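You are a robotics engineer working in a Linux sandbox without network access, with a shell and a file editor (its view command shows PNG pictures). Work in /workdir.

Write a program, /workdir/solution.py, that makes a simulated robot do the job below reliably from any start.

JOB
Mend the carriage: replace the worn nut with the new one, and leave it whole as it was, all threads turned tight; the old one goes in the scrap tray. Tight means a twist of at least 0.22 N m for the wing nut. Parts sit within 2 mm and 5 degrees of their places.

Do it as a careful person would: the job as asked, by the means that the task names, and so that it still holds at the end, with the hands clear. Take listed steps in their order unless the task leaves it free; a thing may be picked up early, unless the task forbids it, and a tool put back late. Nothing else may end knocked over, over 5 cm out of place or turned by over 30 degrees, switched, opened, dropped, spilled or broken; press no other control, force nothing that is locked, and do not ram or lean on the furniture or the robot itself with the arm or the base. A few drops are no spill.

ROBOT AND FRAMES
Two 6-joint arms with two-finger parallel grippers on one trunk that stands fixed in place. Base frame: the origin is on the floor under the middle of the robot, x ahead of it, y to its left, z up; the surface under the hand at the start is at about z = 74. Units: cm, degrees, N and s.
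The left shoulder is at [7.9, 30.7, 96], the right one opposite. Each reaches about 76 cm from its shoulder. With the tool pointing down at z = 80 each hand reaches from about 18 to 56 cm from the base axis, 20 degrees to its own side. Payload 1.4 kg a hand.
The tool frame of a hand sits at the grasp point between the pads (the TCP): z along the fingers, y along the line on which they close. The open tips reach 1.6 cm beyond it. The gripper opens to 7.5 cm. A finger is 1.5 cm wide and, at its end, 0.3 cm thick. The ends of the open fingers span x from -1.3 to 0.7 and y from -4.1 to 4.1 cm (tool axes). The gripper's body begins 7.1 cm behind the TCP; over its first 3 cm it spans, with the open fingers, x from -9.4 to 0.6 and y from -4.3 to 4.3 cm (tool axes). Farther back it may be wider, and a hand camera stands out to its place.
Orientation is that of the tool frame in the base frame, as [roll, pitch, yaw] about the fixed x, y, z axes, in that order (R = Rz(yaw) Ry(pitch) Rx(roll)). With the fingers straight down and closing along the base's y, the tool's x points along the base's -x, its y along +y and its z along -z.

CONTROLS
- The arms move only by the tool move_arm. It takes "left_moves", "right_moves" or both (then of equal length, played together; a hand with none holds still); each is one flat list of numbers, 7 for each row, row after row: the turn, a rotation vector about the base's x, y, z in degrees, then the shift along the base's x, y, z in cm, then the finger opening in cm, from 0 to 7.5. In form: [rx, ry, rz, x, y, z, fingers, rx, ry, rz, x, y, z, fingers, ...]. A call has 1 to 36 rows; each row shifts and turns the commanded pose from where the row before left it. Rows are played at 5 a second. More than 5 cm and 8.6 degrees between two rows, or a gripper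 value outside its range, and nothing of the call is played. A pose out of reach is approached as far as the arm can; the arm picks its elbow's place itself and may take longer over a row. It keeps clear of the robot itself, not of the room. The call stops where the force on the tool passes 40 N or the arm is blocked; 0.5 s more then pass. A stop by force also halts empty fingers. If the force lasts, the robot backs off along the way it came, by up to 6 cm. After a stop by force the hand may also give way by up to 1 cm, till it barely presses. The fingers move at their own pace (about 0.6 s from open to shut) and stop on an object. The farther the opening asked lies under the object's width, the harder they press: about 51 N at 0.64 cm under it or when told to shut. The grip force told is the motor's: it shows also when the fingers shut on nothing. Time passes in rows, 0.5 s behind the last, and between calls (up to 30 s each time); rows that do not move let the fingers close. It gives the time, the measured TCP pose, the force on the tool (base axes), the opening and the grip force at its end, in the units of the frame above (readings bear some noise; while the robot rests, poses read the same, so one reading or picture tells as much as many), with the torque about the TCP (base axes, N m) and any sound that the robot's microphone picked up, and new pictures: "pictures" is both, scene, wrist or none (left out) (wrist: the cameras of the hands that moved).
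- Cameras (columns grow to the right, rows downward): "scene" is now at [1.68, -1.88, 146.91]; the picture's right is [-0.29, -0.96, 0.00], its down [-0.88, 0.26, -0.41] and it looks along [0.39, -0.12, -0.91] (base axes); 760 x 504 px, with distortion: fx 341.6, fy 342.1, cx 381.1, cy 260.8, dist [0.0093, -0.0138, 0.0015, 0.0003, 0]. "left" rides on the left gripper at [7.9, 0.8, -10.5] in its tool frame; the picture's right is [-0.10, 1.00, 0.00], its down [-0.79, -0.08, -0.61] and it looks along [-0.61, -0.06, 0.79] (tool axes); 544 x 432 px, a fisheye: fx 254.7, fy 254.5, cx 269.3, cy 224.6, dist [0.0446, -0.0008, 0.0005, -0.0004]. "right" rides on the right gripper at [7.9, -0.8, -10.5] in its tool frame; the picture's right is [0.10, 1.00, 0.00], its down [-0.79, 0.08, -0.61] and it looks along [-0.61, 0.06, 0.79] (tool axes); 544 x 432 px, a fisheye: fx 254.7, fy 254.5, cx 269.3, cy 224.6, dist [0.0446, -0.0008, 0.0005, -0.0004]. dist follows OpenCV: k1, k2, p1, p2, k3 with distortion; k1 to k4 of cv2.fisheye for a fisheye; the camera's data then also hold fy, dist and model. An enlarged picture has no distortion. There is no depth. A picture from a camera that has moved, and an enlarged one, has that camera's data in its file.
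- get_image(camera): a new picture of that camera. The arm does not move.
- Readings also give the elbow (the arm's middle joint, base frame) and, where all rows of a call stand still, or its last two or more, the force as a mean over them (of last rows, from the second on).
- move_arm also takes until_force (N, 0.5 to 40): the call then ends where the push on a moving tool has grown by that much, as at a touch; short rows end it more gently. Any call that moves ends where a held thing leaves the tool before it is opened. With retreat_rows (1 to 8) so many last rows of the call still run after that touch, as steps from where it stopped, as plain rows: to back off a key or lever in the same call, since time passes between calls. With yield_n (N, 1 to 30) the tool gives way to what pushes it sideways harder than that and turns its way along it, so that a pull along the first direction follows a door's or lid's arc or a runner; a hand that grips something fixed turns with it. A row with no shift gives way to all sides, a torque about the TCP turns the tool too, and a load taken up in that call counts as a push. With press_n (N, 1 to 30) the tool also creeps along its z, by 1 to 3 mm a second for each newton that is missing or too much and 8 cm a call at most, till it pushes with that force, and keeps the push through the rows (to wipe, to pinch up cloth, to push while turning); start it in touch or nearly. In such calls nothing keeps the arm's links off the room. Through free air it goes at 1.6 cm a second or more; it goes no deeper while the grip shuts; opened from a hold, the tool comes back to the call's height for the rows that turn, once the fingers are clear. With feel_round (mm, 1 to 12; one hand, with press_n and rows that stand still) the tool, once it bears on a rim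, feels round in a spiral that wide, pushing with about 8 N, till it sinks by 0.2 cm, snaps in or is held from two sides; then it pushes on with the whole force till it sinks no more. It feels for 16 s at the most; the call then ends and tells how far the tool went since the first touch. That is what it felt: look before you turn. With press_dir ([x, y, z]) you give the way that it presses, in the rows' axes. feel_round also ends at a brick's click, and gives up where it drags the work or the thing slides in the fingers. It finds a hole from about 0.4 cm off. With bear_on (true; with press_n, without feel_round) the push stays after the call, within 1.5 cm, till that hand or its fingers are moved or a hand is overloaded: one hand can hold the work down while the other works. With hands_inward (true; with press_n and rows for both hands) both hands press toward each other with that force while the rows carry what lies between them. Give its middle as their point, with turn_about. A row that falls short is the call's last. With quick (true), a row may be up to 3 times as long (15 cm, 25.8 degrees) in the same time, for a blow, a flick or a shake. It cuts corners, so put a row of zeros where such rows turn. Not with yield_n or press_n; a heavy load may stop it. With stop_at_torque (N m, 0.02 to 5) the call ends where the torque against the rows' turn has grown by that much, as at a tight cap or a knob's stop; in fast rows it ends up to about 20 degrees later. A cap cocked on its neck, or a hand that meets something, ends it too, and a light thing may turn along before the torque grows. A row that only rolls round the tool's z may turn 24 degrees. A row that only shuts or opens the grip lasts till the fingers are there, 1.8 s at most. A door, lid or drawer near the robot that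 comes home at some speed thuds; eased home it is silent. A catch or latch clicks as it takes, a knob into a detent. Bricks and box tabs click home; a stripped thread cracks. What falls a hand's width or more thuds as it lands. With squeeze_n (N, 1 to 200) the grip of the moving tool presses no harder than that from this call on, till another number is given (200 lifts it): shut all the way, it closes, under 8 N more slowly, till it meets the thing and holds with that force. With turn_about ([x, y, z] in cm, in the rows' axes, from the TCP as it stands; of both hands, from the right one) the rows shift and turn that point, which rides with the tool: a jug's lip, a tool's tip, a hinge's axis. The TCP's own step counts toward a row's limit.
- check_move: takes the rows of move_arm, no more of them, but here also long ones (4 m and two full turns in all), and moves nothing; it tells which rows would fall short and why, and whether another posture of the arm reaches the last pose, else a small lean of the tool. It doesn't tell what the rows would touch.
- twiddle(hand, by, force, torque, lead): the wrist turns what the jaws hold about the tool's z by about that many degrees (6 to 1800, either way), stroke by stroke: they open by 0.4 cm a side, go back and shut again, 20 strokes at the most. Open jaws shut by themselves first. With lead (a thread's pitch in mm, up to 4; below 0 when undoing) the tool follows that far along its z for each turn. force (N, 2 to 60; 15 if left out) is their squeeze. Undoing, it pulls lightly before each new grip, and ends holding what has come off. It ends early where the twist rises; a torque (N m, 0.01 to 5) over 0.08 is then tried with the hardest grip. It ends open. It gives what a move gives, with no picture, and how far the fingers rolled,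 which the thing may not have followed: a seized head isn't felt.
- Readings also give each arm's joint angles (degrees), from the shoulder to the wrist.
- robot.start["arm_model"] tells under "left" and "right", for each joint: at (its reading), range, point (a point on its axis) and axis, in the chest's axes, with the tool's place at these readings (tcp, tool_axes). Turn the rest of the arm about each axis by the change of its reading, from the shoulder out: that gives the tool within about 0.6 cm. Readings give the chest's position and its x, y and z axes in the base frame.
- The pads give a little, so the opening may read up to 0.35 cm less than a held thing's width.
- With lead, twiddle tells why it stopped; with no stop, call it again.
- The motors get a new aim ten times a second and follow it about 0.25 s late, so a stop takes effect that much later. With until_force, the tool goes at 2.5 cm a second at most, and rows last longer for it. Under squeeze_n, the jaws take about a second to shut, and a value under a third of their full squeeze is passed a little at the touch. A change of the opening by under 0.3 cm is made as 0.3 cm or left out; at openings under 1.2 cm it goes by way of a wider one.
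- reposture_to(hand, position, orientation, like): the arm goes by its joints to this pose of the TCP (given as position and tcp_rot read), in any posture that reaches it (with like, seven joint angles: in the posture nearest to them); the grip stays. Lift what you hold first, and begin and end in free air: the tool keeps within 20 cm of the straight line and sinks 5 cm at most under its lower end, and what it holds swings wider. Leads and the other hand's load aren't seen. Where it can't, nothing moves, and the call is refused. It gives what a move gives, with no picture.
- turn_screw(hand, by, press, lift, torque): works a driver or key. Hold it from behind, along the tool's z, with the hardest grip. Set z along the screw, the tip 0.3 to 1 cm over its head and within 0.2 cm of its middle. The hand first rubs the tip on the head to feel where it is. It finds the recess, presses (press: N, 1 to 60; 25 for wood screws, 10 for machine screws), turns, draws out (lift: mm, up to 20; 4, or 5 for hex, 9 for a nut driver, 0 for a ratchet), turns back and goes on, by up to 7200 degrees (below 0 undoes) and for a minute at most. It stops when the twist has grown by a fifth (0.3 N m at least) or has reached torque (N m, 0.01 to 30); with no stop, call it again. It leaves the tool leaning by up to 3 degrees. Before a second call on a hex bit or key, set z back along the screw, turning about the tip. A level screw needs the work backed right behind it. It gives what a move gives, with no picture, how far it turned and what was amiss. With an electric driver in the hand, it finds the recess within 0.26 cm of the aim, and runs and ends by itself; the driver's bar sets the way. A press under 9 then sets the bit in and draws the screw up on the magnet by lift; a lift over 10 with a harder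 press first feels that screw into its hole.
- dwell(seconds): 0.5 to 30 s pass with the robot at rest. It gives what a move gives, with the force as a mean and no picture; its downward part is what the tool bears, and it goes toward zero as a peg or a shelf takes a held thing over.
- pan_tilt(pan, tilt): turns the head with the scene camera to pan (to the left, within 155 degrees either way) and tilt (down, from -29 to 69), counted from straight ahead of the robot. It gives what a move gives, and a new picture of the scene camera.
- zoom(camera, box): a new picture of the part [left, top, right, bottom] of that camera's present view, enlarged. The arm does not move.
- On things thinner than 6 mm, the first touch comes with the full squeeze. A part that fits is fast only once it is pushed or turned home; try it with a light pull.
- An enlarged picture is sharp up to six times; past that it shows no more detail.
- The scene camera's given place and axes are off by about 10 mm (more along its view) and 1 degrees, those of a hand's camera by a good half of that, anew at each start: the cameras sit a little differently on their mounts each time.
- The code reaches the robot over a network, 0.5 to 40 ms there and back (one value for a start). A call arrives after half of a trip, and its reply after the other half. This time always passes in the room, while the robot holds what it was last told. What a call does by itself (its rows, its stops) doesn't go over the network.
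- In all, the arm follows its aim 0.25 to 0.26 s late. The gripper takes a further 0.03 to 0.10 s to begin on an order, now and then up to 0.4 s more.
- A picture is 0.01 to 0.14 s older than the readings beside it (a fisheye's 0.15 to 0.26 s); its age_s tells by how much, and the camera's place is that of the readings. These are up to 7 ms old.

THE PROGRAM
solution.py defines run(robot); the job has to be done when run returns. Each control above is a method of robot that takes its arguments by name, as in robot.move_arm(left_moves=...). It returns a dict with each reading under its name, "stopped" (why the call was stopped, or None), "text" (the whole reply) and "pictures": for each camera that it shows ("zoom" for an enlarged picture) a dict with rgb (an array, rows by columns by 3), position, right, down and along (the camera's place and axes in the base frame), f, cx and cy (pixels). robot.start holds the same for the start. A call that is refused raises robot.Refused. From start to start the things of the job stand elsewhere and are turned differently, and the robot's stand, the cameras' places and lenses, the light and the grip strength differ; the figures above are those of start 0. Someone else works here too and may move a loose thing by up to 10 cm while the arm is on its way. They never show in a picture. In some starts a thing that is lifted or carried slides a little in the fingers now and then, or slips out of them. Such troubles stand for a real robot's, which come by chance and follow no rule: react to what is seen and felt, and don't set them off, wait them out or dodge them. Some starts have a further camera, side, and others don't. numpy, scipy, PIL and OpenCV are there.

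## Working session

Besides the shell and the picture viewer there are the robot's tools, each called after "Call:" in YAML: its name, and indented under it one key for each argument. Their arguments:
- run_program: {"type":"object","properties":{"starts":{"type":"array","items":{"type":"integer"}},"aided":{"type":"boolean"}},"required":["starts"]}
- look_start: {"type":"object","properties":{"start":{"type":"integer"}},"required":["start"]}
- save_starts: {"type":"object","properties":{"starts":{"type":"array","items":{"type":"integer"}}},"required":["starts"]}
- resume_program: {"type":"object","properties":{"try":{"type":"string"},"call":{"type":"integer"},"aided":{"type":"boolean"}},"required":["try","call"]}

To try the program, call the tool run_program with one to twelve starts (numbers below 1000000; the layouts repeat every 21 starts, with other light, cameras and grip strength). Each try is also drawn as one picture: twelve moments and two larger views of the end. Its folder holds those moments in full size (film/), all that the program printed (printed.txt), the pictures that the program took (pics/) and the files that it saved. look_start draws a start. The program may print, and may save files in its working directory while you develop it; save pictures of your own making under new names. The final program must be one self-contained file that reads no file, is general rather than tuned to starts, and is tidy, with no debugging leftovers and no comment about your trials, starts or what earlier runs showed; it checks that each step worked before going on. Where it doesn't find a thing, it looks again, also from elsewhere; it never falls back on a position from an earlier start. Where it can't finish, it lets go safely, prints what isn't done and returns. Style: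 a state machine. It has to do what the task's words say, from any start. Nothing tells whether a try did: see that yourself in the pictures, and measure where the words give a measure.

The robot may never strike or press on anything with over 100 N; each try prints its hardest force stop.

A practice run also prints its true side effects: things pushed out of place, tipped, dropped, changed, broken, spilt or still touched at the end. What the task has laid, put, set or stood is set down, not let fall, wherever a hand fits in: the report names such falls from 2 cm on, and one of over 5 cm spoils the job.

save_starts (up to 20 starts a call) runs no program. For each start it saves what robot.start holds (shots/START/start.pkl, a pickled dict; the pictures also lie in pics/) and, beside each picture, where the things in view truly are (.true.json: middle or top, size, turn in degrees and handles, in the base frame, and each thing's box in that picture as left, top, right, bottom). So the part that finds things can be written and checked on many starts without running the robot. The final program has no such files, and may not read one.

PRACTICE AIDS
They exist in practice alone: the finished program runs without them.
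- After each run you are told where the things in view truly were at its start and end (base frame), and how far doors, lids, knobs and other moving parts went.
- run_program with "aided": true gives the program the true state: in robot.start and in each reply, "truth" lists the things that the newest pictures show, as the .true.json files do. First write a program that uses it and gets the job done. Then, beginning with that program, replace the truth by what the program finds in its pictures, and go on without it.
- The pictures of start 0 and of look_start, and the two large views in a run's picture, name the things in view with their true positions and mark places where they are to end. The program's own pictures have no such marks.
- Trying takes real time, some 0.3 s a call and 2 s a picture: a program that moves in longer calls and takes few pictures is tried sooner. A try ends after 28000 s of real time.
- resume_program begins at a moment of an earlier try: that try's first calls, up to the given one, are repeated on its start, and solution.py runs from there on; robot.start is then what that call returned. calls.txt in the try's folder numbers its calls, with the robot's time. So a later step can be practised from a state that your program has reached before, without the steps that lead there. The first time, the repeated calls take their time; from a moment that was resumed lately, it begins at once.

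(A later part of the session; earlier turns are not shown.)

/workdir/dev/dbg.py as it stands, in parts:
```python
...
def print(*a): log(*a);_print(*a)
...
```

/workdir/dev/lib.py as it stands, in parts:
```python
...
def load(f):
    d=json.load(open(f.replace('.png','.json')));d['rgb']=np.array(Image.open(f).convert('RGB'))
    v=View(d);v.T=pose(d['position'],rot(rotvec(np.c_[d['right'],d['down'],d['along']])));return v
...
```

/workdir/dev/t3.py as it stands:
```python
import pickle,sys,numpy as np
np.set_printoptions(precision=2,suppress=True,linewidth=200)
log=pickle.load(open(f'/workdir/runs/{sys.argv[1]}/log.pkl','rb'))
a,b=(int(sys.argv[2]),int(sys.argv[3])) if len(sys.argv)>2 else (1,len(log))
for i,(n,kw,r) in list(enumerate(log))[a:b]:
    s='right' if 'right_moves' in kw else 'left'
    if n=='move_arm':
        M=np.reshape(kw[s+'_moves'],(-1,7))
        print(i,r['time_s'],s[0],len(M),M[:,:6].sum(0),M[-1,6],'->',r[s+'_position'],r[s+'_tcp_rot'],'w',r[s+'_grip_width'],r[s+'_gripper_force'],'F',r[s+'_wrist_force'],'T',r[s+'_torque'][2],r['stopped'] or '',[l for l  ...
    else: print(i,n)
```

```bash
cd /workdir; ls runs; ls runs/021*; ls runs/021*/* | head -60; for d in runs/021*/; do echo $d; done; cat runs/021*/printed.txt 2>/dev/null | head -50
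```

```text
002_start0
003_start0
004_start0
005_start0
006_start0
007_start0
008_start0
009_start0
010_start0
011_start0
012_start0
012_start1
012_start12
012_start13
012_start15
012_start17
012_start18
012_start2
012_start4
012_start5
012_start6
012_start9
013_start4
013_start9
014_start1
014_start17
014_start2
014_start9
015_start0
015_start1
015_start15
015_start4
016_start0
016_start4
017_start0
017_start4
018_start0
019_start0
020_start0
021_start0
021_start1
021_start15
021_start4
runs/021_start0:
calls.txt
detail.txt
film
film.png
log.pkl
pics
printed.txt
sights.pkl
solution.py
state_0.pkl
state_260.pkl
state_283.pkl
state_304.pkl
state_32.pkl
state_448.pkl
state_488.pkl
state_531.pkl
state_568.pkl
state_724.pkl
state_860.pkl

runs/021_start1:
calls.txt
detail.txt
film
film.png
log.pkl
pics
printed.txt
sights.pkl
solution.py
state_0.pkl
state_229.pkl
state_235.pkl
state_29.pkl

runs/021_start15:
calls.txt
detail.txt
film
film.png
log.pkl
pics
printed.txt
sights.pkl
solution.py
state_0.pkl
state_336.pkl
state_40.pkl
state_56.pkl

runs/021_start4:
calls.txt
detail.txt
film
film.png
log.pkl
pics
printed.txt
sights.pkl
solution.py
state_0.pkl
state_237.pkl
state_261.pkl
state_289.pkl
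state_31.pkl
state_433.pkl
state_475.pkl
state_481.pkl
state_533.pkl
state_565.pkl
runs/021_start0/calls.txt
runs/021_start0/detail.txt
runs/021_start0/film.png
runs/021_start0/log.pkl
runs/021_start0/printed.txt
runs/021_start0/sights.pkl
runs/021_start0/solution.py
runs/021_start0/state_0.pkl
runs/021_start0/state_260.pkl
runs/021_start0/state_283.pkl
runs/021_start0/state_304.pkl
runs/021_start0/state_32.pkl
runs/021_start0/state_448.pkl
runs/021_start0/state_488.pkl
runs/021_start0/state_531.pkl
runs/021_start0/state_568.pkl
runs/021_start0/state_724.pkl
runs/021_start0/state_860.pkl
runs/021_start1/calls.txt
runs/021_start1/detail.txt
runs/021_start1/film.png
runs/021_start1/log.pkl
runs/021_start1/printed.txt
runs/021_start1/sights.pkl
runs/021_start1/solution.py
runs/021_start1/state_0.pkl
runs/021_start1/state_229.pkl
runs/021_start1/state_235.pkl
runs/021_start1/state_29.pkl
runs/021_start15/calls.txt
runs/021_start15/detail.txt
runs/021_start15/film.png
runs/021_start15/log.pkl
runs/021_start15/printed.txt
runs/021_start15/sights.pkl
runs/021_start15/solution.py
runs/021_start15/state_0.pkl
runs/021_start15/state_336.pkl
runs/021_start15/state_40.pkl
runs/021_start15/state_56.pkl
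runs/021_start4/calls.txt
runs/021_start4/detail.txt
runs/021_start4/film.png
runs/021_start4/log.pkl
runs/021_start4/printed.txt
runs/021_start4/sights.pkl
runs/021_start4/solution.py
runs/021_start4/state_0.pkl
runs/021_start4/state_237.pkl
runs/021_start4/state_261.pkl
runs/021_start4/state_289.pkl
runs/021_start4/state_31.pkl
runs/021_start4/state_433.pkl
runs/021_start4/state_475.pkl
runs/021_start4/state_481.pkl
runs/021_start4/state_533.pkl
runs/021_start4/state_565.pkl

runs/021_start0/film:
00_0s.png
runs/021_start0/
runs/021_start1/
runs/021_start15/
runs/021_start4/
STATE survey call 0 t 0.0 cpu 0
STATE take_off_wing_nuts call 32 t 26.9 cpu 5
STATE take_off_plate call 260 t 388.4 cpu 15
STATE scrap_worn_nut call 283 t 409.6 cpu 16
STATE seat_new_nut call 304 t 431.4 cpu 17
  [334] INSERT new nut [ 0.52 -1.    0.27 -1.03 -0.5   0.9 ] lag [-0.72 -0.54 -0.78] F [4.9, 3.2, -2.7] [([47.5, -8.5, 80.0], -91.0, 1)]
  [339] INSERT new nut [ 0.28 -1.01  0.16 -1.18 -0.42  0.9 ] lag [-0.56 -0.41 -0.52] F [3.4, 1.9, -2.4] [([47.3, -8.4, 80.0], -91.0, 1)]
  [343] INSERT new nut [ 0.15 -0.41 -0.08 -1.12 -0.26  0.88] lag [-0.75 -0.51 -0.6 ] F [-1.7, -1.5, -1.6] [([47.5, -8.2, 80.0], -91.0, 0)]
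  [347] INSERT new nut [-0.21  0.22 -0.33 -1.01 -0.11  0.9 ] lag [-0.84 -0.59 -0.58] F [0.1, -0.7, -2.2] [([47.6, -8.1, 80.0], -91.0, 1)]
  [351] INSERT new nut [ 0.27  0.02  0.11 -0.74  0.03  0.89] lag [-0.9  -0.54 -0.57] F [-0.5, 0.7, -0.8] [([47.9, -7.9, 80.0], -91.0, 0)]
  [371] INSERT new nut [ 0.32  1.02  0.67 -0.43 -0.12  0.84] lag [-0.26 -0.25 -0.3 ] F [0.5, 0.1, 0.2] [([48.2, -8.1, 80.0], -90.0, 1)]
  [375] INSERT new nut [ 0.02  0.48 -0.19 -0.39 -0.11  0.85] lag [-0.57 -0.27 -0.34] F [-3.7, -1.5, -0.3] [([48.2, -8.1, 80.0], -91.0, 1)]
  [380] INSERT new nut [ 0.06 -0.47 -0.05 -0.1  -0.1   0.49] lag [-0.36 -0.25 -0.37] F [3.0, 1.7, -3.0] [([48.5, -8.1, 79.6], -91.0, 0)]
  [384] INSERT new nut [-0.02 -0.04  0.02 -0.1  -0.1   0.33] lag [-0.38 -0.37 -0.48] F [0.1, -0.4, -4.3] [([48.5, -8.1, 79.5], -91.0, 0)]
  [388] INSERT new nut [ 0.1   0.23 -0.1  -0.13 -0.09  0.35] lag [-0.44 -0.4  -0.48] F [-0.3, -0.6, -3.2] [([48.5, -8.1, 79.5], -91.0, 0)]
  [412] INSERT new nut [ 0.67 -1.83 -0.22 -1.61 -1.05  0.93] lag [-0.3  -0.39 -0.17] F [-1.2, -1.0, 0.5] [([46.9, -9.1, 80.1], -90.0, 2)]
  [416] INSERT new nut [ 0.12 -2.    0.29 -1.56 -0.9   0.9 ] lag [-0.53 -0.46 -0.18] F [0.1, 0.2, 1.2] [([47.0, -8.9, 80.0], -90.0, 1)]
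  [420] INSERT new nut [ 0.49 -1.7   0.69 -1.19 -0.54  0.91] lag [-0.48 -0.41 -0.16] F [-0.1, -1.2, -0.3] [([47.3, -8.5, 80.0], -90.0, 1)]
  [424] INSERT new nut [ 0.35 -0.75  0.09 -1.1  -0.16  0.89] lag [-0.52 -0.45 -0.14] F [2.7, 2.1, -1.2] [([47.5, -8.1, 80.0], -91.0, 1)]
  [428] INSERT new nut [-0.09 -0.27 -0.53 -0.91  0.01  0.89] lag [-0.63 -0.33 -0.17] F [-0.7, -0.7, -2.3] [([47.7, -8.0, 80.0], -91.0, 0)]
seat_new_nut: the new nut does not go in
  at call 433 t 541.1
STATE seat_new_nut call 448 t 552.7 cpu 23
  [484] INSERT new nut [-0.22 -0.45 -0.38 -0.09 -0.1   0.1 ] lag [-0.31 -0.23  0.16] F [1.2, -0.2, -0.5] [([48.5, -8.1, 79.2], -91.0, 0)]
STATE put_on_plate call 488 t 580.8 cpu 25
  [527] INSERT keeper plate [ 0.05 -0.19 -0.09 -0.   -0.01 -0.01] lag [-0.25 -0.11  0.63] F [3.7, 2.2, 2.9] [([48.5, -8.1, 78.4], -90.0, 1)]
STATE put_on_wing_nuts call 531 t 611.8 cpu 26
  [565] INSERT wing nut [-0.07  0.23 -0.07 -0.06 -0.04  0.73] lag [ 0.15 -0.07  1.14] F [-4.9, -1.0, 2.2] [([48.5, -14.4, 80.6], -75.0, 0)]
STATE put_on_wing_nuts call 568 t 638.8 cpu 28
    twists -68 3.67 9 8 3 5 7 8 7 6 3 6 -1 3
    twists -8 3.71 -1 5 7 6 10 7 9 11 8 7 2 6 7 8 8 13 14 18 20 40
  [721] INSERT wing nut [-0.32  1.32  0.78 -0.11 -0.04  0.73] lag [-0.29  0.32  1.38] F [4.8, 2.4, 3.9] [([48.5, -1.6, 80.6], -52.0, 0)]
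STATE put_on_wing_nuts call 724 t 843.5 cpu 34
    twists -52 3.67 3 8 8 6 6 7 6 12 8 9 10 4 3 3 10 4 10 7
    twists 7 3.67 4 4 8 7 7 7 9 0 10 6 4 9 10 10 14 13 19 22 26 35 41
STATE clear_hands call 860 t 1025.7 cpu 40
STATE survey call 0 t 0.0 cpu 1
STATE take_off_wing_nuts call 29 t 26.1 cpu 5
take_off_wing_nuts: a wing nut is not seen on its stud
  at call 226 t 363.7
STATE take_off_wing_nuts call 229 t 366.1 cpu 14
take_off_wing_nuts: a wing nut is not seen on its stud
  at call 232 t 368.9
STATE take_off_wing_nuts call 235 t 371.4 cpu 14
take_off_wing_nuts: a wing nut is not seen on its stud
  at call 238 t 373.6
on.py", line 1472, in run
    state = getattr(job, state)()
  File "solution.py", line 1381, in take_off_wing_nuts
    turner.undo()
```

```bash
cd /workdir/dev; cat t2.py; grep -n "STATE\|missed\|not seen\|WINDOW" ../runs/021_start15/detail.txt; python3 t3.py 021_start15 38 75 | cut -c1-230
```

```text
exec(open('lib.py').read())
import sys
def replay(run):
    log=getlog(run);F=Fake(log);arms={s:Arm(F,s) for s in('left','right')}
    for i,(n,kw,r) in enumerate(log):
        if n!='move_arm': continue
        s='right' if 'right_moves' in kw else 'left';a=arms[s];q0=a.q.copy()
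        a.read(r);prev=a.aim
        for row in np.reshape(kw[s+'_moves'],(-1,7)):
            a.aim=pose(a.aim[:3,3]+row[3:6],rot(row[:3])@a.aim[:3,:3])
        if r['stopped']: a.aim=a.reading
        qa=a.chain.inverse(a.aim,a.q)[0]
        yield i,s,a,kw,r,qa,q0
if __name__=='__main__':
  for run in sys.argv[1:]:
    print(run)
    for i,s,a,kw,r,qa,q0 in replay(run):
        if i<62 or i>205: print(i,s[0],len(kw[s+'_moves'])//7,'w%.1f'%a.width,'lag',a.reading[:3,3]-a.aim[:3,3],'q',a.q-qa,'dq',(a.q-q0).round(1),'F',np.array(r[s+'_wrist_force']).round(0))
1:STATE survey call 0 t 0.0 cpu 1
19:STATE take_off_wing_nuts call 40 t 32.5 cpu 9
20:WINDOW left 24 -90.0 22.5
25:take_off_wing_nuts: the grip on a wing nut missed
36:    raise Setback('the grip on a wing nut missed')
37:<run_path>.Setback: the grip on a wing nut missed
40:STATE take_off_wing_nuts call 56 t 51.6 cpu 10
41:WINDOW left 24 -90.0 15.0
102:WINDOW left 18 -112.5 67.5
134:take_off_wing_nuts: a wing nut is not seen on its stud
148:    raise Setback('a wing nut is not seen on its stud')
149:<run_path>.Setback: a wing nut is not seen on its stud
152:STATE take_off_wing_nuts call 336 t 458.3 cpu 22
153:WINDOW left 18 -112.5 67.5
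155:take_off_wing_nuts: a wing nut is not seen on its stud
169:    raise Setback('a wing nut is not seen on its stud')
170:<run_path>.Setback: a wing nut is not seen on its stud
185:    raise Setback('a wing nut is not seen on its stud')
186:<run_path>.Setback: a wing nut is not seen on its stud
38 get_image
39 zoom
40 zoom
41 36.9 r 17 [ -3.84   8.85 -30.05  -4.25 -40.62   0.96] 6.5 -> [31.61, -40.56, 96.14] [179.4, 2.4, 178.1] w 6.5 0.0 F [-0.5, 1.6, -0.2] T 0.0  []
42 41.2 l 19 [ -6.02 -23.3  -33.79  24.49 -38.8  -11.97] 5.4 -> [52.95, 0.61, 84.51] [177.3, 24.4, 145.8] w 5.41 0.1 F [-0.1, 0.3, 1.0] T 0.01  []
43 zoom
44 zoom
45 zoom
46 43.2 l 5 [-0.39 -0.07 -0.31  0.41 -0.01 -3.63] 5.4 -> [53.32, 0.48, 80.74] [177.6, 24.4, 145.7] w 5.41 0.0 F [3.6, -3.2, 0.4] T 0.02  []
47 45.0 l 6 [  0.94   0.58 -59.2    0.56   0.11   0.18] 5.4 -> [53.8, 0.56, 80.73] [177.7, 23.2, 86.4] w 5.41 0.0 F [-4.4, 2.5, 0.6] T 0.03  []
48 zoom
49 45.9 l 1 [-0.05  0.46  0.23 -0.07  0.2  -0.04] 5.4 -> [53.62, 0.86, 80.15] [178.5, 23.1, 86.8] w 5.41 0.1 F [-1.1, 0.8, 0.0] T 0.06  []
50 46.7 l 1 [-0.15  0.02  0.18  0.05 -0.01  0.54] 5.4 -> [53.86, 0.73, 81.29] [177.8, 23.4, 86.5] w 5.41 0.1 F [-2.7, 1.4, 1.6] T 0.07  []
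51 47.4 l 1 [ 0.08  0.38  0.19 -0.11  0.08 -0.6 ] 5.4 -> [53.52, 0.71, 80.0] [178.6, 23.3, 87.0] w 5.41 0.4 F [6.1, -3.3, -0.8] T -0.02  []
52 48.9 l 1 [0. 0. 0. 0. 0. 0.] 0.0 -> [53.79, 0.88, 79.94] [178.4, 23.1, 86.9] w 4.86 50.1 F [-1.4, -0.4, 0.6] T 0.09  []
53 49.6 l 1 [0. 0. 0. 0. 0. 0.] 0.0 -> [53.79, 0.88, 79.94] [178.4, 23.1, 86.9] w 4.86 50.4 F [-0.9, -0.1, 0.2] T 0.08  []
54 50.5 l 1 [0. 0. 0. 0. 0. 0.] 6.460000000000001 -> [53.68, 0.95, 80.17] [178.4, 23.3, 87.0] w 6.45 0.0 F [-1.1, -0.6, -0.2] T -0.02  []
55 51.6 l 5 [0.  0.  0.  0.  0.  3.5] 6.460000000000001 -> [53.4, 1.12, 81.73] [178.9, 23.1, 87.2] w 6.45 0.1 F [-0.6, 0.2, -0.8] T 0.04  []
56 zoom
57 55.1 l 13 [-0.33 -1.37 54.95 -0.42 -0.29  0.48] 5.4 -> [52.97, 0.9, 82.52] [177.8, 24.1, 141.7] w 5.36 0.0 F [2.2, -1.0, 0.8] T 0.02  []
58 zoom
59 zoom
60 56.5 l 3 [-0.04 -0.04 -0.13  0.   -0.08 -1.64] 5.4 -> [53.06, 0.85, 81.2] [177.8, 24.3, 141.8] w 5.36 0.0 F [-1.1, 0.8, -0.1] T -0.03  []
61 58.0 l 5 [  0.71   0.58 -55.61   0.52   0.12  -0.26] 5.4 -> [53.38, 0.84, 80.71] [177.9, 23.3, 86.2] w 5.36 0.2 F [-0.4, -0.8, 0.7] T 0.0  []
62 zoom
63 58.9 l 1 [-0.08  0.1   0.33  0.3  -0.1   0.08] 5.4 -> [53.78, 0.8, 81.05] [177.5, 23.4, 86.2] w 5.36 0.0 F [-0.7, 0.2, 0.1] T 0.04  []
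64 59.6 l 1 [ 0.01  0.31  0.23  0.01 -0.05 -0.27] 5.4 -> [53.7, 0.84, 80.4] [178.4, 23.4, 87.0] w 5.36 0.1 F [-3.7, 2.7, 1.5] T -0.01  []
65 60.3 l 1 [-0.04 -0.18 -0.03  0.06 -0.08  0.38] 5.4 -> [53.96, 0.62, 81.17] [177.6, 23.7, 86.6] w 5.36 0.0 F [-1.4, 1.4, 0.9] T -0.04  []
66 61.6 l 1 [0. 0. 0. 0. 0. 0.] 0.0 -> [53.73, 0.66, 80.91] [178.3, 23.5, 86.7] w 1.59 50.1 F [0.7, -0.4, -0.3] T -0.01  []
67 65.2 l 15 [ -1.22  -1.39 107.58  -1.12  -0.32  -0.29] 0.0 -> [53.0, 0.18, 80.98] [178.6, 25.5, -165.7] w 1.59 49.6 F [-6.4, 5.6, -0.5] T -0.09  []
68 66.5 l 1 [0. 0. 0. 0. 0. 0.] 5.4 -> [53.04, 0.23, 81.01] [178.7, 25.6, -165.6] w 5.38 0.0 F [0.9, -0.7, 0.9] T -0.02  []
69 68.6 l 8 [  1.09   1.21 -89.95   0.62   0.64  -0.  ] 5.4 -> [53.4, 0.88, 80.83] [177.7, 23.7, 104.3] w 5.38 0.2 F [4.4, -3.0, 1.0] T 0.09  []
70 zoom
71 69.6 l 1 [-0.22  0.24 -1.    0.24 -0.02  0.06] 5.4 -> [53.7, 0.74, 80.85] [178.0, 23.7, 103.5] w 5.38 0.0 F [-7.5, 3.4, 0.3] T -0.04  []
72 71.0 l 1 [0. 0. 0. 0. 0. 0.] 0.0 -> [53.7, 0.71, 80.73] [177.8, 23.8, 103.2] w 3.69 50.5 F [2.3, -1.7, 0.9] T -0.01  []
73 74.2 l 13 [-0.8  -0.6  90.86 -0.83 -0.49  0.1 ] 0.0 -> [53.05, 0.21, 80.82] [178.8, 25.2, -165.9] w 3.69 50.1 F [-8.5, 7.3, -0.1] T -0.11  []
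74 75.2 l 1 [0. 0. 0. 0. 0. 0.] 5.4 -> [53.13, 0.25, 80.86] [179.0, 25.3, -165.5] w 5.41 0.2 F [1.2, -0.4, 0.5] T 0.0  []
```

```bash
cd /workdir/dev; python3 t2.py 021_start15 | cut -c1-190 | sed -n '1,34p;60,100p'
```

```text
021_start15
1 r 13 w7.5 lag [ 0.01 -0.08  0.18] q [ 0.14  0.08 -0.46  0.41  0.54  0.24] dq [-48.9  -6.7  12.3  -5.1   0.3 -48.7] F [ 0.  1. -0.]
2 l 8 w7.5 lag [-0.13 -0.06  0.2 ] q [ 0.01 -0.23 -0.18  0.4  -0.29  0.39] dq [  2.9   2.1   1.  -20.    5.8  -7.6] F [-0. -0.  1.]
8 l 10 w2.5 lag [-0.02 -0.09  0.23] q [ 0.36  0.1  -0.64  0.72  0.43  0.44] dq [-24.3 -17.4  19.4  -6.8  -5.1 -23.8] F [0. 0. 1.]
12 l 9 w5.0 lag [-0.1   0.02  0.04] q [-0.08 -0.1   0.03  0.2  -0.13  0.06] dq [10.7 10.5 -7.8 19.2  0.5  0.7] F [-1.  0.  0.]
19 l 10 w5.0 lag [ 0.09  0.02 -0.02] q [-0.01 -0.1   0.1  -0.31 -0.05 -0.06] dq [-35.6  -2.8   0.7   1.6   0.  -15.8] F [-1. -0. -1.]
20 r 14 w7.5 lag [ 0.1   0.   -0.05] q [-0.24  0.28 -0.24  0.05 -0.36 -0.03] dq [ 49.7   6.   -7.1 -15.8   5.4  38.9] F [0. 1. 0.]
24 r 10 w2.5 lag [ 0.1  -0.01  0.14] q [ 0.03  0.35 -0.68  0.5   0.1  -0.02] dq [-29.1 -16.5  18.1  -8.3 -10.5 -25.8] F [ 2. -0.  2.]
31 r 9 w5.0 lag [-0.03 -0.1   0.12] q [-0.38 -0.32  0.05  0.07 -0.4  -0.4 ] dq [10.8 10.  -8.1 19.6  2.5  0.2] F [ 0. -1.  0.]
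37 r 12 w6.5 lag [0.09 0.23 0.16] q [ 0.    0.28 -0.76  0.18 -0.35 -0.04] dq [ 31.9  26.8 -37.2   0.5   2.6  21.6] F [-2. -1. -0.]
41 r 17 w6.5 lag [0.22 0.12 0.11] q [ 0.29 -0.01 -0.29 -0.08 -0.14  0.17] dq [-64.3 -24.6  31.9   2.5  -1.8 -34.2] F [-0.  2. -0.]
42 l 19 w5.4 lag [0.17 0.04 0.58] q [-0.07 -0.31 -0.64  0.55  0.21 -0.02] dq [ 51.2  55.2 -56.4 -22.9   0.7  17.5] F [-0.  0.  1.]
46 l 5 w5.4 lag [ 0.13 -0.08  0.44] q [ 0.08  0.08 -1.14  0.95  0.32  0.18] dq [-0.2  3.   2.9 -5.9 -0.4 -0.3] F [ 4. -3.  0.]
47 l 6 w5.4 lag [ 0.05 -0.11  0.25] q [ 0.12  0.53 -1.63  0.85  0.18  0.17] dq [ -3.   16.2 -33.2  28.6 -21.3 -59.7] F [-4.  2.  1.]
49 l 1 w5.4 lag [-0.07 -0.01 -0.29] q [ 0.1  -0.13  0.88 -0.6   0.18 -0.01] dq [-0.3 -0.9  3.  -1.4 -0.3 -0.1] F [-1.  1.  0.]
50 l 1 w5.4 lag [ 0.12 -0.13  0.31] q [ 0.15  0.28 -1.25  0.51  0.3  -0.2 ] dq [-0.   2.  -6.6  3.9  0.  -0. ] F [-3.  1.  2.]
51 l 1 w5.4 lag [-0.11 -0.23 -0.37] q [ 0.33 -0.91  2.69 -1.95  0.22  0.  ] dq [ 0.1 -2.6  8.1 -4.9 -0.2  0.4] F [ 6. -3. -1.]
52 l 1 w4.9 lag [ 0.16 -0.06 -0.43] q [ 0.11  0.71 -0.47 -0.4   0.43 -0.3 ] dq [-0.2  1.7 -3.3  1.6  0.2 -0.3] F [-1. -0.  1.]
53 l 1 w4.9 lag [ 0.16 -0.06 -0.43] q [ 0.11  0.71 -0.47 -0.4   0.43 -0.3 ] dq [0. 0. 0. 0. 0. 0.] F [-1. -0.  0.]
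54 l 1 w6.5 lag [ 0.05  0.01 -0.2 ] q [ 0.05 -1.27  3.04 -2.03  0.26 -0.22] dq [-0.1 -2.1  3.7 -1.7 -0.2  0.1] F [-1. -1. -0.]
55 l 5 w6.5 lag [-0.23  0.18 -2.14] q [ 0.02 -0.32  5.32 -3.92  0.21 -0.41] dq [-0.   0.6 -4.9  4.8 -0.  -0. ] F [-1.  0. -1.]
57 l 13 w5.4 lag [-0.24  0.25 -1.84] q [-0.11 -0.33  4.79 -4.35 -0.13 -0.29] dq [  2.9 -17.4  33.6 -28.6  19.7  55.6] F [ 2. -1.  1.]
60 l 3 w5.4 lag [-0.15  0.28 -1.51] q [-0.18 -0.17  3.81 -3.67 -0.07 -0.13] dq [-0.   0.8  1.6 -2.6  0.   0.1] F [-1.  1. -0.]
61 l 5 w5.4 lag [-0.35  0.15 -1.74] q [ 0.09 -5.45 14.89 -9.2   0.17 -0.02] dq [ -2.6  13.1 -25.6  24.4 -19.6 -56.1] F [-0. -1.  1.]
206 l 5 w3.7 lag [ 0.05  0.07 -2.92] q [ -0.16  -4.81  16.33 -11.97  -0.3   -0.34] dq [-0.1  1.  -2.4  1.8 -0.1  0.2] F [-0.  1. -4.]
209 l 5 w3.7 lag [ 0.01  0.04 -1.51] q [-0.1  -2.52  8.5  -6.72 -0.28 -0.38] dq [ 0.1 -0.8  1.8 -1.3  0.  -0. ] F [ 4. -3.  2.]
210 l 1 w5.4 lag [-0.24  0.28 -1.88] q [-0.15 -3.23 10.67 -7.7  -0.26 -0.36] dq [-0.1 -0.7  2.2 -1.   0.   0. ] F [ 0. -1.  1.]
211 l 8 w5.4 lag [-0.38  0.22 -1.65] q [-0.   -2.06  7.76 -5.74 -0.04 -0.13] dq [ -5.   -3.6   5.8  -5.  -34.8 -89.7] F [-3.  0. -0.]
213 l 1 w5.4 lag [-0.36  0.17 -1.64] q [ 0.08 -2.57  8.8  -6.46  0.17 -0.01] dq [ 0.1  1.5 -2.   0.4  0.1  0. ] F [-8.  5. -0.]
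214 l 1 w1.6 lag [-0.41  0.16 -1.99] q [ 0.14 -2.22  8.86 -6.64  0.22 -0.12] dq [ 0.1  0.4  0.1 -0.2  0.  -0.1] F [-4.  2.  0.]
215 l 12 w1.6 lag [-0.14 -0.05 -1.99] q [-0.02 -2.45  9.39 -7.5  -0.56 -0.45] dq [ 5.   2.4 -5.   4.9 34.5 89.7] F [-7.  5.  0.]
216 l 1 w5.4 lag [-0.09  0.02 -1.9 ] q [-0.02 -2.34  9.   -7.14 -0.22 -0.24] dq [ 0.   0.1 -0.4  0.4  0.3  0.2] F [ 1. -0.  0.]
217 l 8 w5.4 lag [-0.23  0.27 -1.67] q [-0.02 -1.78  7.28 -5.67  0.31 -0.19] dq [ -5.2  -4.1   7.4  -6.  -34.7 -89.9] F [-2.  1. -1.]
219 l 1 w5.4 lag [-0.18  0.23 -1.67] q [-0.07 -1.54  6.79 -5.21  0.14 -0.11] dq [-0.1  2.5 -4.8  2.9 -0.7 -0.9] F [-6.  3. -1.]
260 l 1 w5.4 lag [-0.27  0.15 -1.67] q [-0.1  -0.96  5.65 -4.79 -0.1  -0.07] dq [-0.   1.4 -2.3  1.4  0.  -0.3] F [-2. -0. -1.]
261 l 1 w3.7 lag [-0.22  0.15 -1.68] q [-0.12 -1.09  5.93 -5.14 -0.12 -0.04] dq [-0.  -0.1  0.3 -0.3 -0.   0. ] F [ 7. -3.  0.]
262 l 24 w3.7 lag [-0.01 -0.03 -1.7 ] q [-0.06 -1.44  6.64 -6.63 -0.3  -0.63] dq [  3.1  -2.4   4.4  -3.6  36.  182.7] F [-6.  3. -1.]
263 l 1 w5.4 lag [-0.22  0.13 -1.73] q [-0.17 -0.83  5.54 -5.11 -0.35 -0.41] dq [-0.1  0.6 -1.1  1.5 -0.1  0.2] F [-2.  1. -0.]
264 l 14 w5.4 lag [-0.38  0.27 -1.78] q [-0.08 -1.66  7.25 -5.95  0.23 -0.23] dq [  -3.    -0.5    0.9   -0.3  -35.8 -182.5] F [-2.  1.  1.]
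266 l 1 w5.4 lag [-0.26  0.25 -1.76] q [-0.12 -1.34  6.59 -5.55  0.15  0.19] dq [ 0.   1.9 -3.8  2.3  0.  -0.4] F [-2. -0.  0.]
267 l 1 w3.7 lag [-0.22  0.21 -1.82] q [-0.1  -1.21  6.47 -5.55  0.14 -0.17] dq [ 0.   0.1 -0.1 -0.  -0.  -0.4] F [-3.  1. -1.]
268 l 24 w3.7 lag [ 0.03 -0.01 -1.7 ] q [-0.05 -1.04  5.87 -6.04 -0.16 -0.54] dq [  2.9  -2.    3.5  -2.9  35.7 183.3] F [1. 0. 0.]
269 l 1 w5.4 lag [-0.3   0.18 -1.93] q [-0.14 -0.95  6.21 -5.62 -0.23 -0.55] dq [-0.1  0.1  0.3  0.4 -0.1 -0. ] F [-7.  2.  0.]
270 l 14 w5.4 lag [-0.28  0.11 -1.86] q [ 0.01 -0.85  5.87 -5.26  0.1   0.02] dq [  -2.7    0.3   -0.8    0.7  -35.8 -182.3] F [ 1. -2.  0.]
272 l 1 w5.4 lag [-0.44  0.19 -1.83] q [-0.08 -1.87  7.78 -6.26 -0.08 -0.02] dq [-0.1  0.1 -0.3  0.4 -0.  -1.1] F [-1. -0. -0.]
273 l 1 w5.4 lag [-0.4   0.04 -1.76] q [ 0.03 -1.41  6.73 -5.44 -0.22  0.04] dq [ 0.2  1.5 -3.1  1.9  0.  -0.3] F [-8.  2.  0.]
274 l 1 w3.7 lag [-0.32  0.14 -1.73] q [-0.11 -1.42  6.67 -5.47 -0.23  0.03] dq [-0.1 -0.  -0.1 -0.  -0.  -0. ] F [ 0. -1.  1.]
275 l 24 w3.7 lag [-0.04 -0.12 -1.62] q [-0.03 -0.83  5.27 -5.44 -0.52 -0.56] dq [  2.8  -1.9   3.5  -3.   35.3 183.7] F [-0.  1. -0.]
276 l 1 w5.4 lag [ 0.04  0.11 -1.64] q [-0.13 -0.66  5.   -5.16 -0.01 -0.23] dq [-0.1  0.2 -0.3  0.3  0.5  0.3] F [-1.  2.  0.]
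277 l 14 w5.4 lag [-0.18  0.18 -1.71] q [-0.1  -0.36  4.59 -4.25  0.07 -0.14] dq [  -2.8    0.4   -0.7    1.2  -35.8 -182.7] F [-2.  1.  1.]
279 l 1 w5.4 lag [-0.31  0.24 -1.83] q [-0.18 -0.83  5.76 -4.95 -0.1  -0.09] dq [-0.   0.3 -0.  -0.1 -0.  -0.9] F [-3.  1. -1.]
280 l 1 w5.4 lag [-0.21  0.27 -1.83] q [-0.32 -0.88  5.87 -5.12 -0.29 -0.1 ] dq [-0.1  0.6 -1.4  0.8 -0.  -0.5] F [-6.  1. -0.]
281 l 1 w3.7 lag [-0.16  0.24 -1.84] q [-0.27 -0.59  5.32 -4.74 -0.19 -0.57] dq [ 0.   0.3 -0.5  0.4  0.1 -0.5] F [1. 0. 1.]
282 l 24 w3.7 lag [ 0.02 -0.06 -1.76] q [-0.2  -1.01  5.93 -6.18 -0.75 -0.77] dq [  2.7  -2.    3.6  -3.2  34.9 184. ] F [-4.  2. -0.]
283 l 1 w5.4 lag [-0.22  0.14 -1.86] q [-0.17 -0.65  5.49 -5.13 -0.31 -0.34] dq [ 0.   0.4 -0.4  1.1  0.4  0.4] F [-2.  0. -0.]
284 l 14 w5.4 lag [-0.23  0.21 -1.77] q [-0.07 -0.65  5.28 -4.77  0.23  0.03] dq [  -2.7    0.    -0.4    0.6  -35.3 -182.4] F [ 1. -0.  1.]
286 l 1 w5.4 lag [-0.26  0.25 -1.75] q [-0.12 -1.04  5.99 -5.14  0.16 -0.06] dq [ 0.   0.6 -0.9  0.4 -0.  -0.9] F [-5.  1. -0.]
287 l 1 w3.7 lag [-0.08  0.23 -1.72] q [-0.18 -0.94  5.73 -5.27  0.12 -0.42] dq [-0.1  0.1 -0.3 -0.1 -0.  -0.4] F [-2.  0.  0.]
288 l 24 w3.7 lag [-0.03 -0.16 -1.65] q [ 0.06 -1.3   6.23 -6.29 -0.37 -0.5 ] dq [  2.9  -1.5   2.5  -2.3  35.2 183.4] F [-1.  0.  0.]
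289 l 1 w5.4 lag [-0.21 -0.02 -1.7 ] q [-0.04 -0.84  5.45 -5.12 -0.44 -0.24] dq [-0.1  0.5 -0.8  1.2 -0.1  0.3] F [-2.  0. -0.]
290 l 14 w5.4 lag [-0.37  0.16 -1.76] q [-0.01 -1.22  6.35 -5.38  0.09 -0.06] dq [  -2.7   -0.3    0.8    0.   -35.2 -182.5] F [-1.  0.  0.]
292 l 1 w5.4 lag [-0.38  0.1  -1.8 ] q [ 0.05 -1.29  6.6  -5.46  0.07 -0.09] dq [ 0.   1.5 -2.6  1.5  0.1 -0.9] F [-1.  1.  0.]
293 l 1 w5.4 lag [-0.35  0.15 -1.81] q [-0.03 -1.46  6.94 -5.76  0.    0.16] dq [-0.1  0.3 -0.6  0.3 -0.  -0.1] F [-3.  0. -1.]
294 l 1 w3.7 lag [-0.27  0.13 -1.84] q [-0.04 -1.08  6.28 -5.38  0.   -0.16] dq [-0.   0.4 -0.7  0.4  0.  -0.3] F [ 1. -1.  2.]
295 l 24 w3.7 lag [ 0.   -0.01 -1.77] q [-0.19 -1.18  6.27 -6.37 -0.58 -0.62] dq [  2.5  -2.1   3.8  -3.2  34.8 183.5] F [-8.  4. -0.]
296 l 1 w5.4 lag [-0.21  0.13 -1.78] q [-0.07 -0.75  5.5  -5.12 -0.04 -0.42] dq [ 0.1  0.4 -0.8  1.2  0.5  0.2] F [-2.  1. -1.]
297 l 14 w5.4 lag [-0.32  0.15 -1.88] q [ 0.02 -0.84  5.9  -5.18  0.17 -0.08] dq [  -2.5   -0.1    0.4    0.2  -35.4 -182.4] F [-3.  1. -1.]
299 l 1 w5.4 lag [-0.36  0.16 -1.74] q [-0.02 -1.61  7.05 -5.76  0.07 -0.08] dq [-0.1  0.6 -1.6  1.  -0.  -1. ] F [-3.  0. -1.]
300 l 1 w5.4 lag [-0.4   0.13 -1.71] q [-0.   -1.52  6.83 -5.45  0.   -0.05] dq [ 0.   0.9 -1.5  1.   0.  -0.4] F [-2. -0.  0.]
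301 l 1 w3.7 lag [-0.27  0.06 -1.63] q [ 0.02 -1.44  6.51 -5.45 -0.03 -0.15] dq [ 0.   0.1 -0.3 -0.  -0.  -0.1] F [ 9. -2.  1.]
302 l 24 w3.7 lag [-0.06 -0.16 -1.65] q [ 0.04 -1.59  6.81 -6.7  -0.46 -0.56] dq [  2.7  -2.3   4.3  -3.8  34.9 183.7] F [-6.  3. -1.]
303 l 1 w5.4 lag [-0.27  0.   -1.7 ] q [-0.03 -0.99  5.76 -5.23 -0.42 -0.31] dq [-0.1  0.6 -1.   1.5  0.   0.2] F [-1.  1.  0.]
304 l 14 w5.4 lag [-0.31  0.1  -1.9 ] q [ 0.05 -1.08  6.41 -5.65  0.12 -0.27] dq [  -2.5   -0.2    0.7   -0.2  -35.  -182.6] F [-0.  0.  0.]
306 l 1 w5.4 lag [-0.42  0.13 -1.85] q [ 0.05 -1.83  7.74 -6.26  0.12 -0.16] dq [-0.   0.8 -1.7  1.3  0.1 -0.7] F [-0.  0.  0.]
307 l 1 w5.4 lag [-0.35  0.12 -1.81] q [ 0.04 -1.24  6.53 -5.38  0.12  0.06] dq [-0.   1.5 -2.9  1.8  0.  -0.2] F [-7.  2.  0.]
```

```bash
cd /workdir/dev; python3 - <<'E'
import pickle,glob,collections,re
log=pickle.load(open('/workdir/runs/021_start15/log.pkl','rb'))
print(log[55][2]['text']);print([k for k in log[55][2]])
c=collections.Counter()
for f in glob.glob('/workdir/runs/0[12]*/log.pkl'):
    for n,kw,r in pickle.load(open(f,'rb')):
        if n=='move_arm':
            for l in r['text'].split('\n'):
                if not l.startswith(('left','right','chest','head','time','truth')): c[re.sub(r'[-\d.]+','#',l)[:150]]+=1
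for k,v in c.most_common(20): print(v,k)
E
grep -n "#" ../runs/021_start15/detail.txt | head; cat ../runs/021_start15/calls.txt | sed -n 54,58p | cut -c1-300
```

```text
time_s: 51.6
left_position: [53.4, 1.12, 81.73]
left_tcp_rot: [178.9, 23.1, 87.2]
left_wrist_force: [-0.6, 0.2, -0.8]
left_torque: [0.03, -0.02, 0.04]
left_grip_width: 6.45
left_gripper_force: 0.1
left_joint angles: [29.2, 75.8, 0.0, 19.9, 72.5, 70.0, -61.3]
left_elbow: [30.09, 16.49, 102.5]
left hand out of reach, approached as far as the arm can: row 3 (row 3: the arm can't take that pose from this posture; short by 1.0 cm and 0.0 degrees)
right_position: [31.63, -40.56, 96.15]
right_tcp_rot: [179.4, 2.4, 178.1]
right_wrist_force: [-0.3, -0.2, -0.9]
right_torque: [-0.01, -0.04, 0.01]
right_grip_width: 6.5
right_gripper_force: 0.1
right_joint angles: [-20.3, 8.4, 0.0, 99.5, 70.1, 88.7, -18.4]
right_elbow: [11.48, -32.01, 122.1]
left joints allow a turn about the tool's z of: [0.0, 0.0]
chest position: [0.01, 0.0, 95.98]
chest axes: [[1.0, 0.0, 0.0], [0.0, 1.0, 0.0], [0.0, 0.0, 1.0]]
['stopped', 'text', 'time_s', 'left_position', 'left_tcp_rot', 'left_wrist_force', 'left_torque', 'left_grip_width', 'left_gripper_force', 'left_joint angles', 'left_elbow', 'left hand out of reach, approached as far as the arm can', 'right_position', 'right_tcp_rot', 'right_wrist_force', 'right_torque', 'right_grip_width', 'right_gripper_force', 'right_joint angles', 'right_elbow', "left joints allow a turn about the tool's z of", 'chest position', 'chest axes', 'truth', 'pictures']
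1 stopped in row # (right hand): the held thing left the tool; the commanded pose is now the measured one
195:    dsetback(job, setbacks)  # DEV
54 50.5 s move_arm
55 51.6 s move_arm
56 51.6 s zoom
57 55.1 s move_arm
58 55.1 s zoom
```

```bash
cd /workdir/dev; python3 - <<'E'
import pickle,glob,collections,re
c=collections.Counter()
for f in sorted(glob.glob('/workdir/runs/0[12]*/log.pkl')):
    for i,(n,kw,r) in enumerate(pickle.load(open(f,'rb'))):
        if n=='move_arm':
            for l in r['text'].split('\n'):
                k=re.sub(r'[-\d.]+','#',l.split(':')[0])[:150];c[k]+=1
                if 'reach' in l: print(f,i,l[:200])
for k,v in c.most_common(40): print(v,k)
E
python3 t2.py 021_start0 | cut -c1-190 | awk '$1>=305 && $1<=372'
```

```text
/workdir/runs/021_start15/log.pkl 55 left hand out of reach, approached as far as the arm can: row 3 (row 3: the arm can't take that pose from this posture; short by 1.0 cm and 0.0 degrees)
2063 time_s
2063 left_position
2063 left_tcp_rot
2063 left_wrist_force
2063 left_torque
2063 left_grip_width
2063 left_gripper_force
2063 left_joint angles
2063 left_elbow
2063 right_position
2063 right_tcp_rot
2063 right_wrist_force
2063 right_torque
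2063 right_grip_width
2063 right_gripper_force
2063 right_joint angles
2063 right_elbow
2063 chest position
2063 chest axes
1787 head pan, tilt
1104 right joints allow a turn about the tool's z of
959 left joints allow a turn about the tool's z of
654 left_mean force
654 right_mean force
1 stopped in row # (right hand)
1 left hand out of reach, approached as far as the arm can
305 r 18 w5.1 lag [ 0.06 -0.11  0.67] q [-0.07 -0.93  0.49  0.06  0.19  0.09] dq [ 45.5  20.7 -35.   -9.4   0.3   6.8] F [2. 1. 1.]
307 r 5 w5.1 lag [ 0.05 -0.04  0.62] q [-0.1  -0.84  0.39  0.15 -0.17 -0.03] dq [-0.2  3.5  1.5 -5.1 -0.6 -0.2] F [0. 0. 0.]
309 r 1 w5.1 lag [-0.04  0.04  0.41] q [ 0.05 -0.57  0.25  0.22 -0.01 -0.12] dq [ 0.1  0.6 -0.2 -0.1  0.2 -0.1] F [-8. -3. -0.]
310 r 1 w5.1 lag [-0.06 -0.04  0.27] q [ 0.02 -0.45  0.25  0.27  0.04 -0.18] dq [-0.1 -0.1 -0.1  0.2 -0.  -0. ] F [-2. -0. -0.]
311 r 1 w5.1 lag [-0.11 -0.03  0.19] q [ 0.06 -0.33  0.14  0.39  0.11 -0.21] dq [ 0.   0.1 -0.2  0.2  0.   0. ] F [ 3.  1. -0.]
312 r 1 w3.5 lag [-0.1  -0.11  0.16] q [-0.05 -0.43  0.41  0.22 -0.12 -0.38] dq [-0.1 -0.1  0.3 -0.2 -0.2 -0.2] F [-1. -1.  0.]
313 r 3 w3.5 lag [-0.66 -0.33 -0.92] q [ 0.02  0.35  0.57  0.98 -0.07 -0.37] dq [ 0.1 -0.1 -0.8  2.6  0.1  0. ] F [-5. -2. -2.]
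314 r 3 w3.5 lag [-1.21 -0.66 -1.86] q [-0.02  0.93  0.81  1.96 -0.13 -0.38] dq [-0.  -0.2 -1.   3.  -0.1 -0. ] F [-1. -2. -3.]
315 r 2 w3.5 lag [-1.2  -0.74 -2.01] q [-0.1   1.32  0.26  2.42 -0.18 -0.44] dq [-0.1 -0.  -1.6  1.9 -0.1 -0.1] F [-1. -2. -3.]
317 r 14 w3.5 lag [-1.14 -0.8  -1.45] q [-0.36  0.97  0.52  2.18 -0.66 -0.23] dq [  2.  -41.2  69.3 -27.3   9.6  14.2] F [-0.  1. -4.]
321 r 4 w3.5 lag [-1.11 -0.74 -1.27] q [-0.29  0.57  0.97  1.54 -0.63 -0.37] dq [ 0.2 -0.7 -0.1  0.6  0.4  0.1] F [ 2.  1. -4.]
324 r 1 w3.5 lag [-1.2  -0.82 -1.21] q [-0.27  0.37  0.92  2.07 -0.52 -0.29] dq [ 0.   1.4 -1.1 -1.2  0.1  0.3] F [-4. -4. -3.]
325 r 1 w3.5 lag [-1.11 -0.76 -0.95] q [-0.31  0.12  0.65  2.42 -0.62 -0.25] dq [ 0.1  0.   0.  -1.3  0.1  0. ] F [-3. -2. -2.]
326 r 1 w3.5 lag [-1.21 -0.81 -1.07] q [-0.33 -0.    1.21  1.85 -0.72 -0.27] dq [ 0.1 -0.   1.4 -2.   0.1 -0.1] F [ 1.  0. -3.]
327 r 1 w3.5 lag [-1.27 -0.87 -1.18] q [-0.31  0.12  1.14  2.12 -0.63 -0.26] dq [ 0.1  0.1 -0.2  0.3  0.2  0. ] F [-4. -1. -2.]
328 r 1 w3.5 lag [-1.23 -0.85 -1.12] q [-0.34  0.18  0.81  2.5  -0.72 -0.31] dq [-0.  -0.  -0.3  0.2 -0.1 -0. ] F [-3. -2. -2.]
331 r 1 w3.5 lag [-1.03 -0.61 -1.11] q [-0.23  0.59  0.27  2.4  -0.7  -0.16] dq [ 0.2 -1.2  2.9 -2.1  0.4  0.3] F [ 3.  1. -2.]
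332 r 1 w3.5 lag [-0.72 -0.54 -0.78] q [-0.29  0.35  0.25  1.76 -0.5  -0.07] dq [ 0.2 -1.2  2.4 -2.   0.6  0.4] F [ 5.  3. -3.]
335 r 1 w3.5 lag [-1.04 -0.74 -0.86] q [-0.31  0.07  0.56  2.39 -0.64 -0.31] dq [ 0.2  0.6 -1.4  1.9  0.2  0. ] F [ 1. -0. -2.]
336 r 16 w3.5 lag [-0.91 -0.68 -0.86] q [-0.25  0.15  0.71  1.7  -0.4  -0.29] dq [ 0.1  0.1  0.2 -0.7  0.2  0. ] F [ 0. -0. -2.]
337 r 1 w3.5 lag [-0.56 -0.41 -0.52] q [-0.18  0.15  0.23  1.34 -0.4  -0.4 ] dq [ 0.  -0.8  1.6 -1.4 -0.1  0. ] F [ 3.  2. -2.]
340 r 1 w3.5 lag [-0.89 -0.7  -0.57] q [-0.3  -0.55  1.54  0.67 -0.49 -0.58] dq [ 0.   0.2 -0.3  0.5  0.1  0. ] F [-1. -2. -2.]
341 r 16 w3.5 lag [-0.75 -0.51 -0.6 ] q [-0.18 -0.01  0.57  1.46 -0.36 -0.1 ] dq [ 0.1  0.5 -1.   0.8  0.1  0.5] F [-2. -2. -2.]
344 r 1 w3.5 lag [-0.82 -0.71 -0.6 ] q [-0.38 -0.26  0.93  1.4  -0.53 -0.33] dq [-0.2  0.5 -1.   0.9 -0.3 -0.3] F [-3. -2. -2.]
345 r 16 w3.5 lag [-0.84 -0.59 -0.58] q [-0.16 -0.17  0.72  1.61 -0.25 -0.06] dq [ 0.2  0.1 -0.2  0.2  0.3  0.3] F [ 0. -1. -2.]
348 r 1 w3.5 lag [-0.96 -0.63 -0.61] q [-0.06 -0.16  0.54  2.26  0.03  0.22] dq [-0.1  0.4 -0.7  0.5 -0.  -0. ] F [-3. -2. -1.]
349 r 16 w3.5 lag [-0.9  -0.54 -0.57] q [-0.13 -0.24  0.76  1.68 -0.34  0.15] dq [-0.1 -0.1  0.2 -0.6 -0.4 -0.1] F [-0.  1. -1.]
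352 r 2 w3.5 lag [-1.11 -0.79 -1.35] q [-0.27  0.66  0.89  1.7  -0.43 -0.13] dq [-0.1 -0.1 -0.4  1.6 -0.1 -0.3] F [-3. -2. -3.]
353 r 2 w3.5 lag [-1.28 -0.77 -1.61] q [-0.15  0.88  1.01  1.78 -0.46 -0.18] dq [ 0.1 -0.7 -0.5  1.7 -0.  -0. ] F [ 0.  0. -5.]
355 r 2 w3.5 lag [-1.11 -0.78 -1.48] q [-0.28  0.88  0.69  1.98 -0.48 -0.15] dq [-0.1 -0.9 -1.   1.8 -0.   0. ] F [ 4.  2. -4.]
358 r 4 w3.5 lag [-1.19 -0.7  -0.97] q [-0.14  0.18  0.68  2.38 -0.44 -0.2 ] dq [-0.6  0.7 -0.9  2.  -0.6 -0.5] F [-1. -0. -2.]
361 r 1 w3.5 lag [-1.18 -0.75 -1.06] q [-0.13  0.19  0.94  1.99 -0.23 -0.16] dq [-0.1  2.2 -0.3 -3.2  0.1  0.1] F [-1. -0. -3.]
362 r 1 w3.5 lag [-1.08 -0.64 -1.01] q [-0.13  0.23  0.76  1.93 -0.38 -0.09] dq [ 0.1 -0.   0.2 -1.4  0.   0. ] F [-1. -1. -3.]
363 r 1 w3.5 lag [-1.09 -0.67 -1.04] q [-0.19  0.38  0.41  2.5  -0.5  -0.16] dq [ 0.  -0.   0.3 -0.3  0.1 -0.2] F [ 1.  1. -3.]
364 r 1 w3.5 lag [-1.1  -0.65 -1.2 ] q [-0.14  0.43  0.9   1.66 -0.41  0.  ] dq [ 0.1 -0.1  0.9 -1.5  0.3  0.2] F [ 2.  1. -3.]
367 r 1 w3.5 lag [-0.67 -0.29 -0.83] q [-0.05  0.61  0.05  1.5  -0.51 -0.2 ] dq [ 0.3 -1.1  2.2 -2.2  0.1  0.1] F [ 5.  2. -3.]
368 r 1 w3.5 lag [-0.45 -0.43 -0.61] q [-0.38  0.36  0.08  1.26 -0.73 -0.45] dq [-0.  -0.5  1.4 -1.5  0.1  0.2] F [-1. -2.  1.]
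369 r 1 w3.5 lag [-0.26 -0.25 -0.3 ] q [-0.39  0.3  -0.64  1.85 -0.96 -0.51] dq [ 0.  -0.   0.2 -0.5 -0.   0. ] F [0. 0. 0.]
372 r 1 w3.5 lag [-0.51 -0.35 -0.32] q [-0.4  -0.12  0.02  1.74 -1.02 -0.06] dq [ 0.1  0.1  0.  -0.   0.5  0.5] F [ 1. -1.  0.]
```

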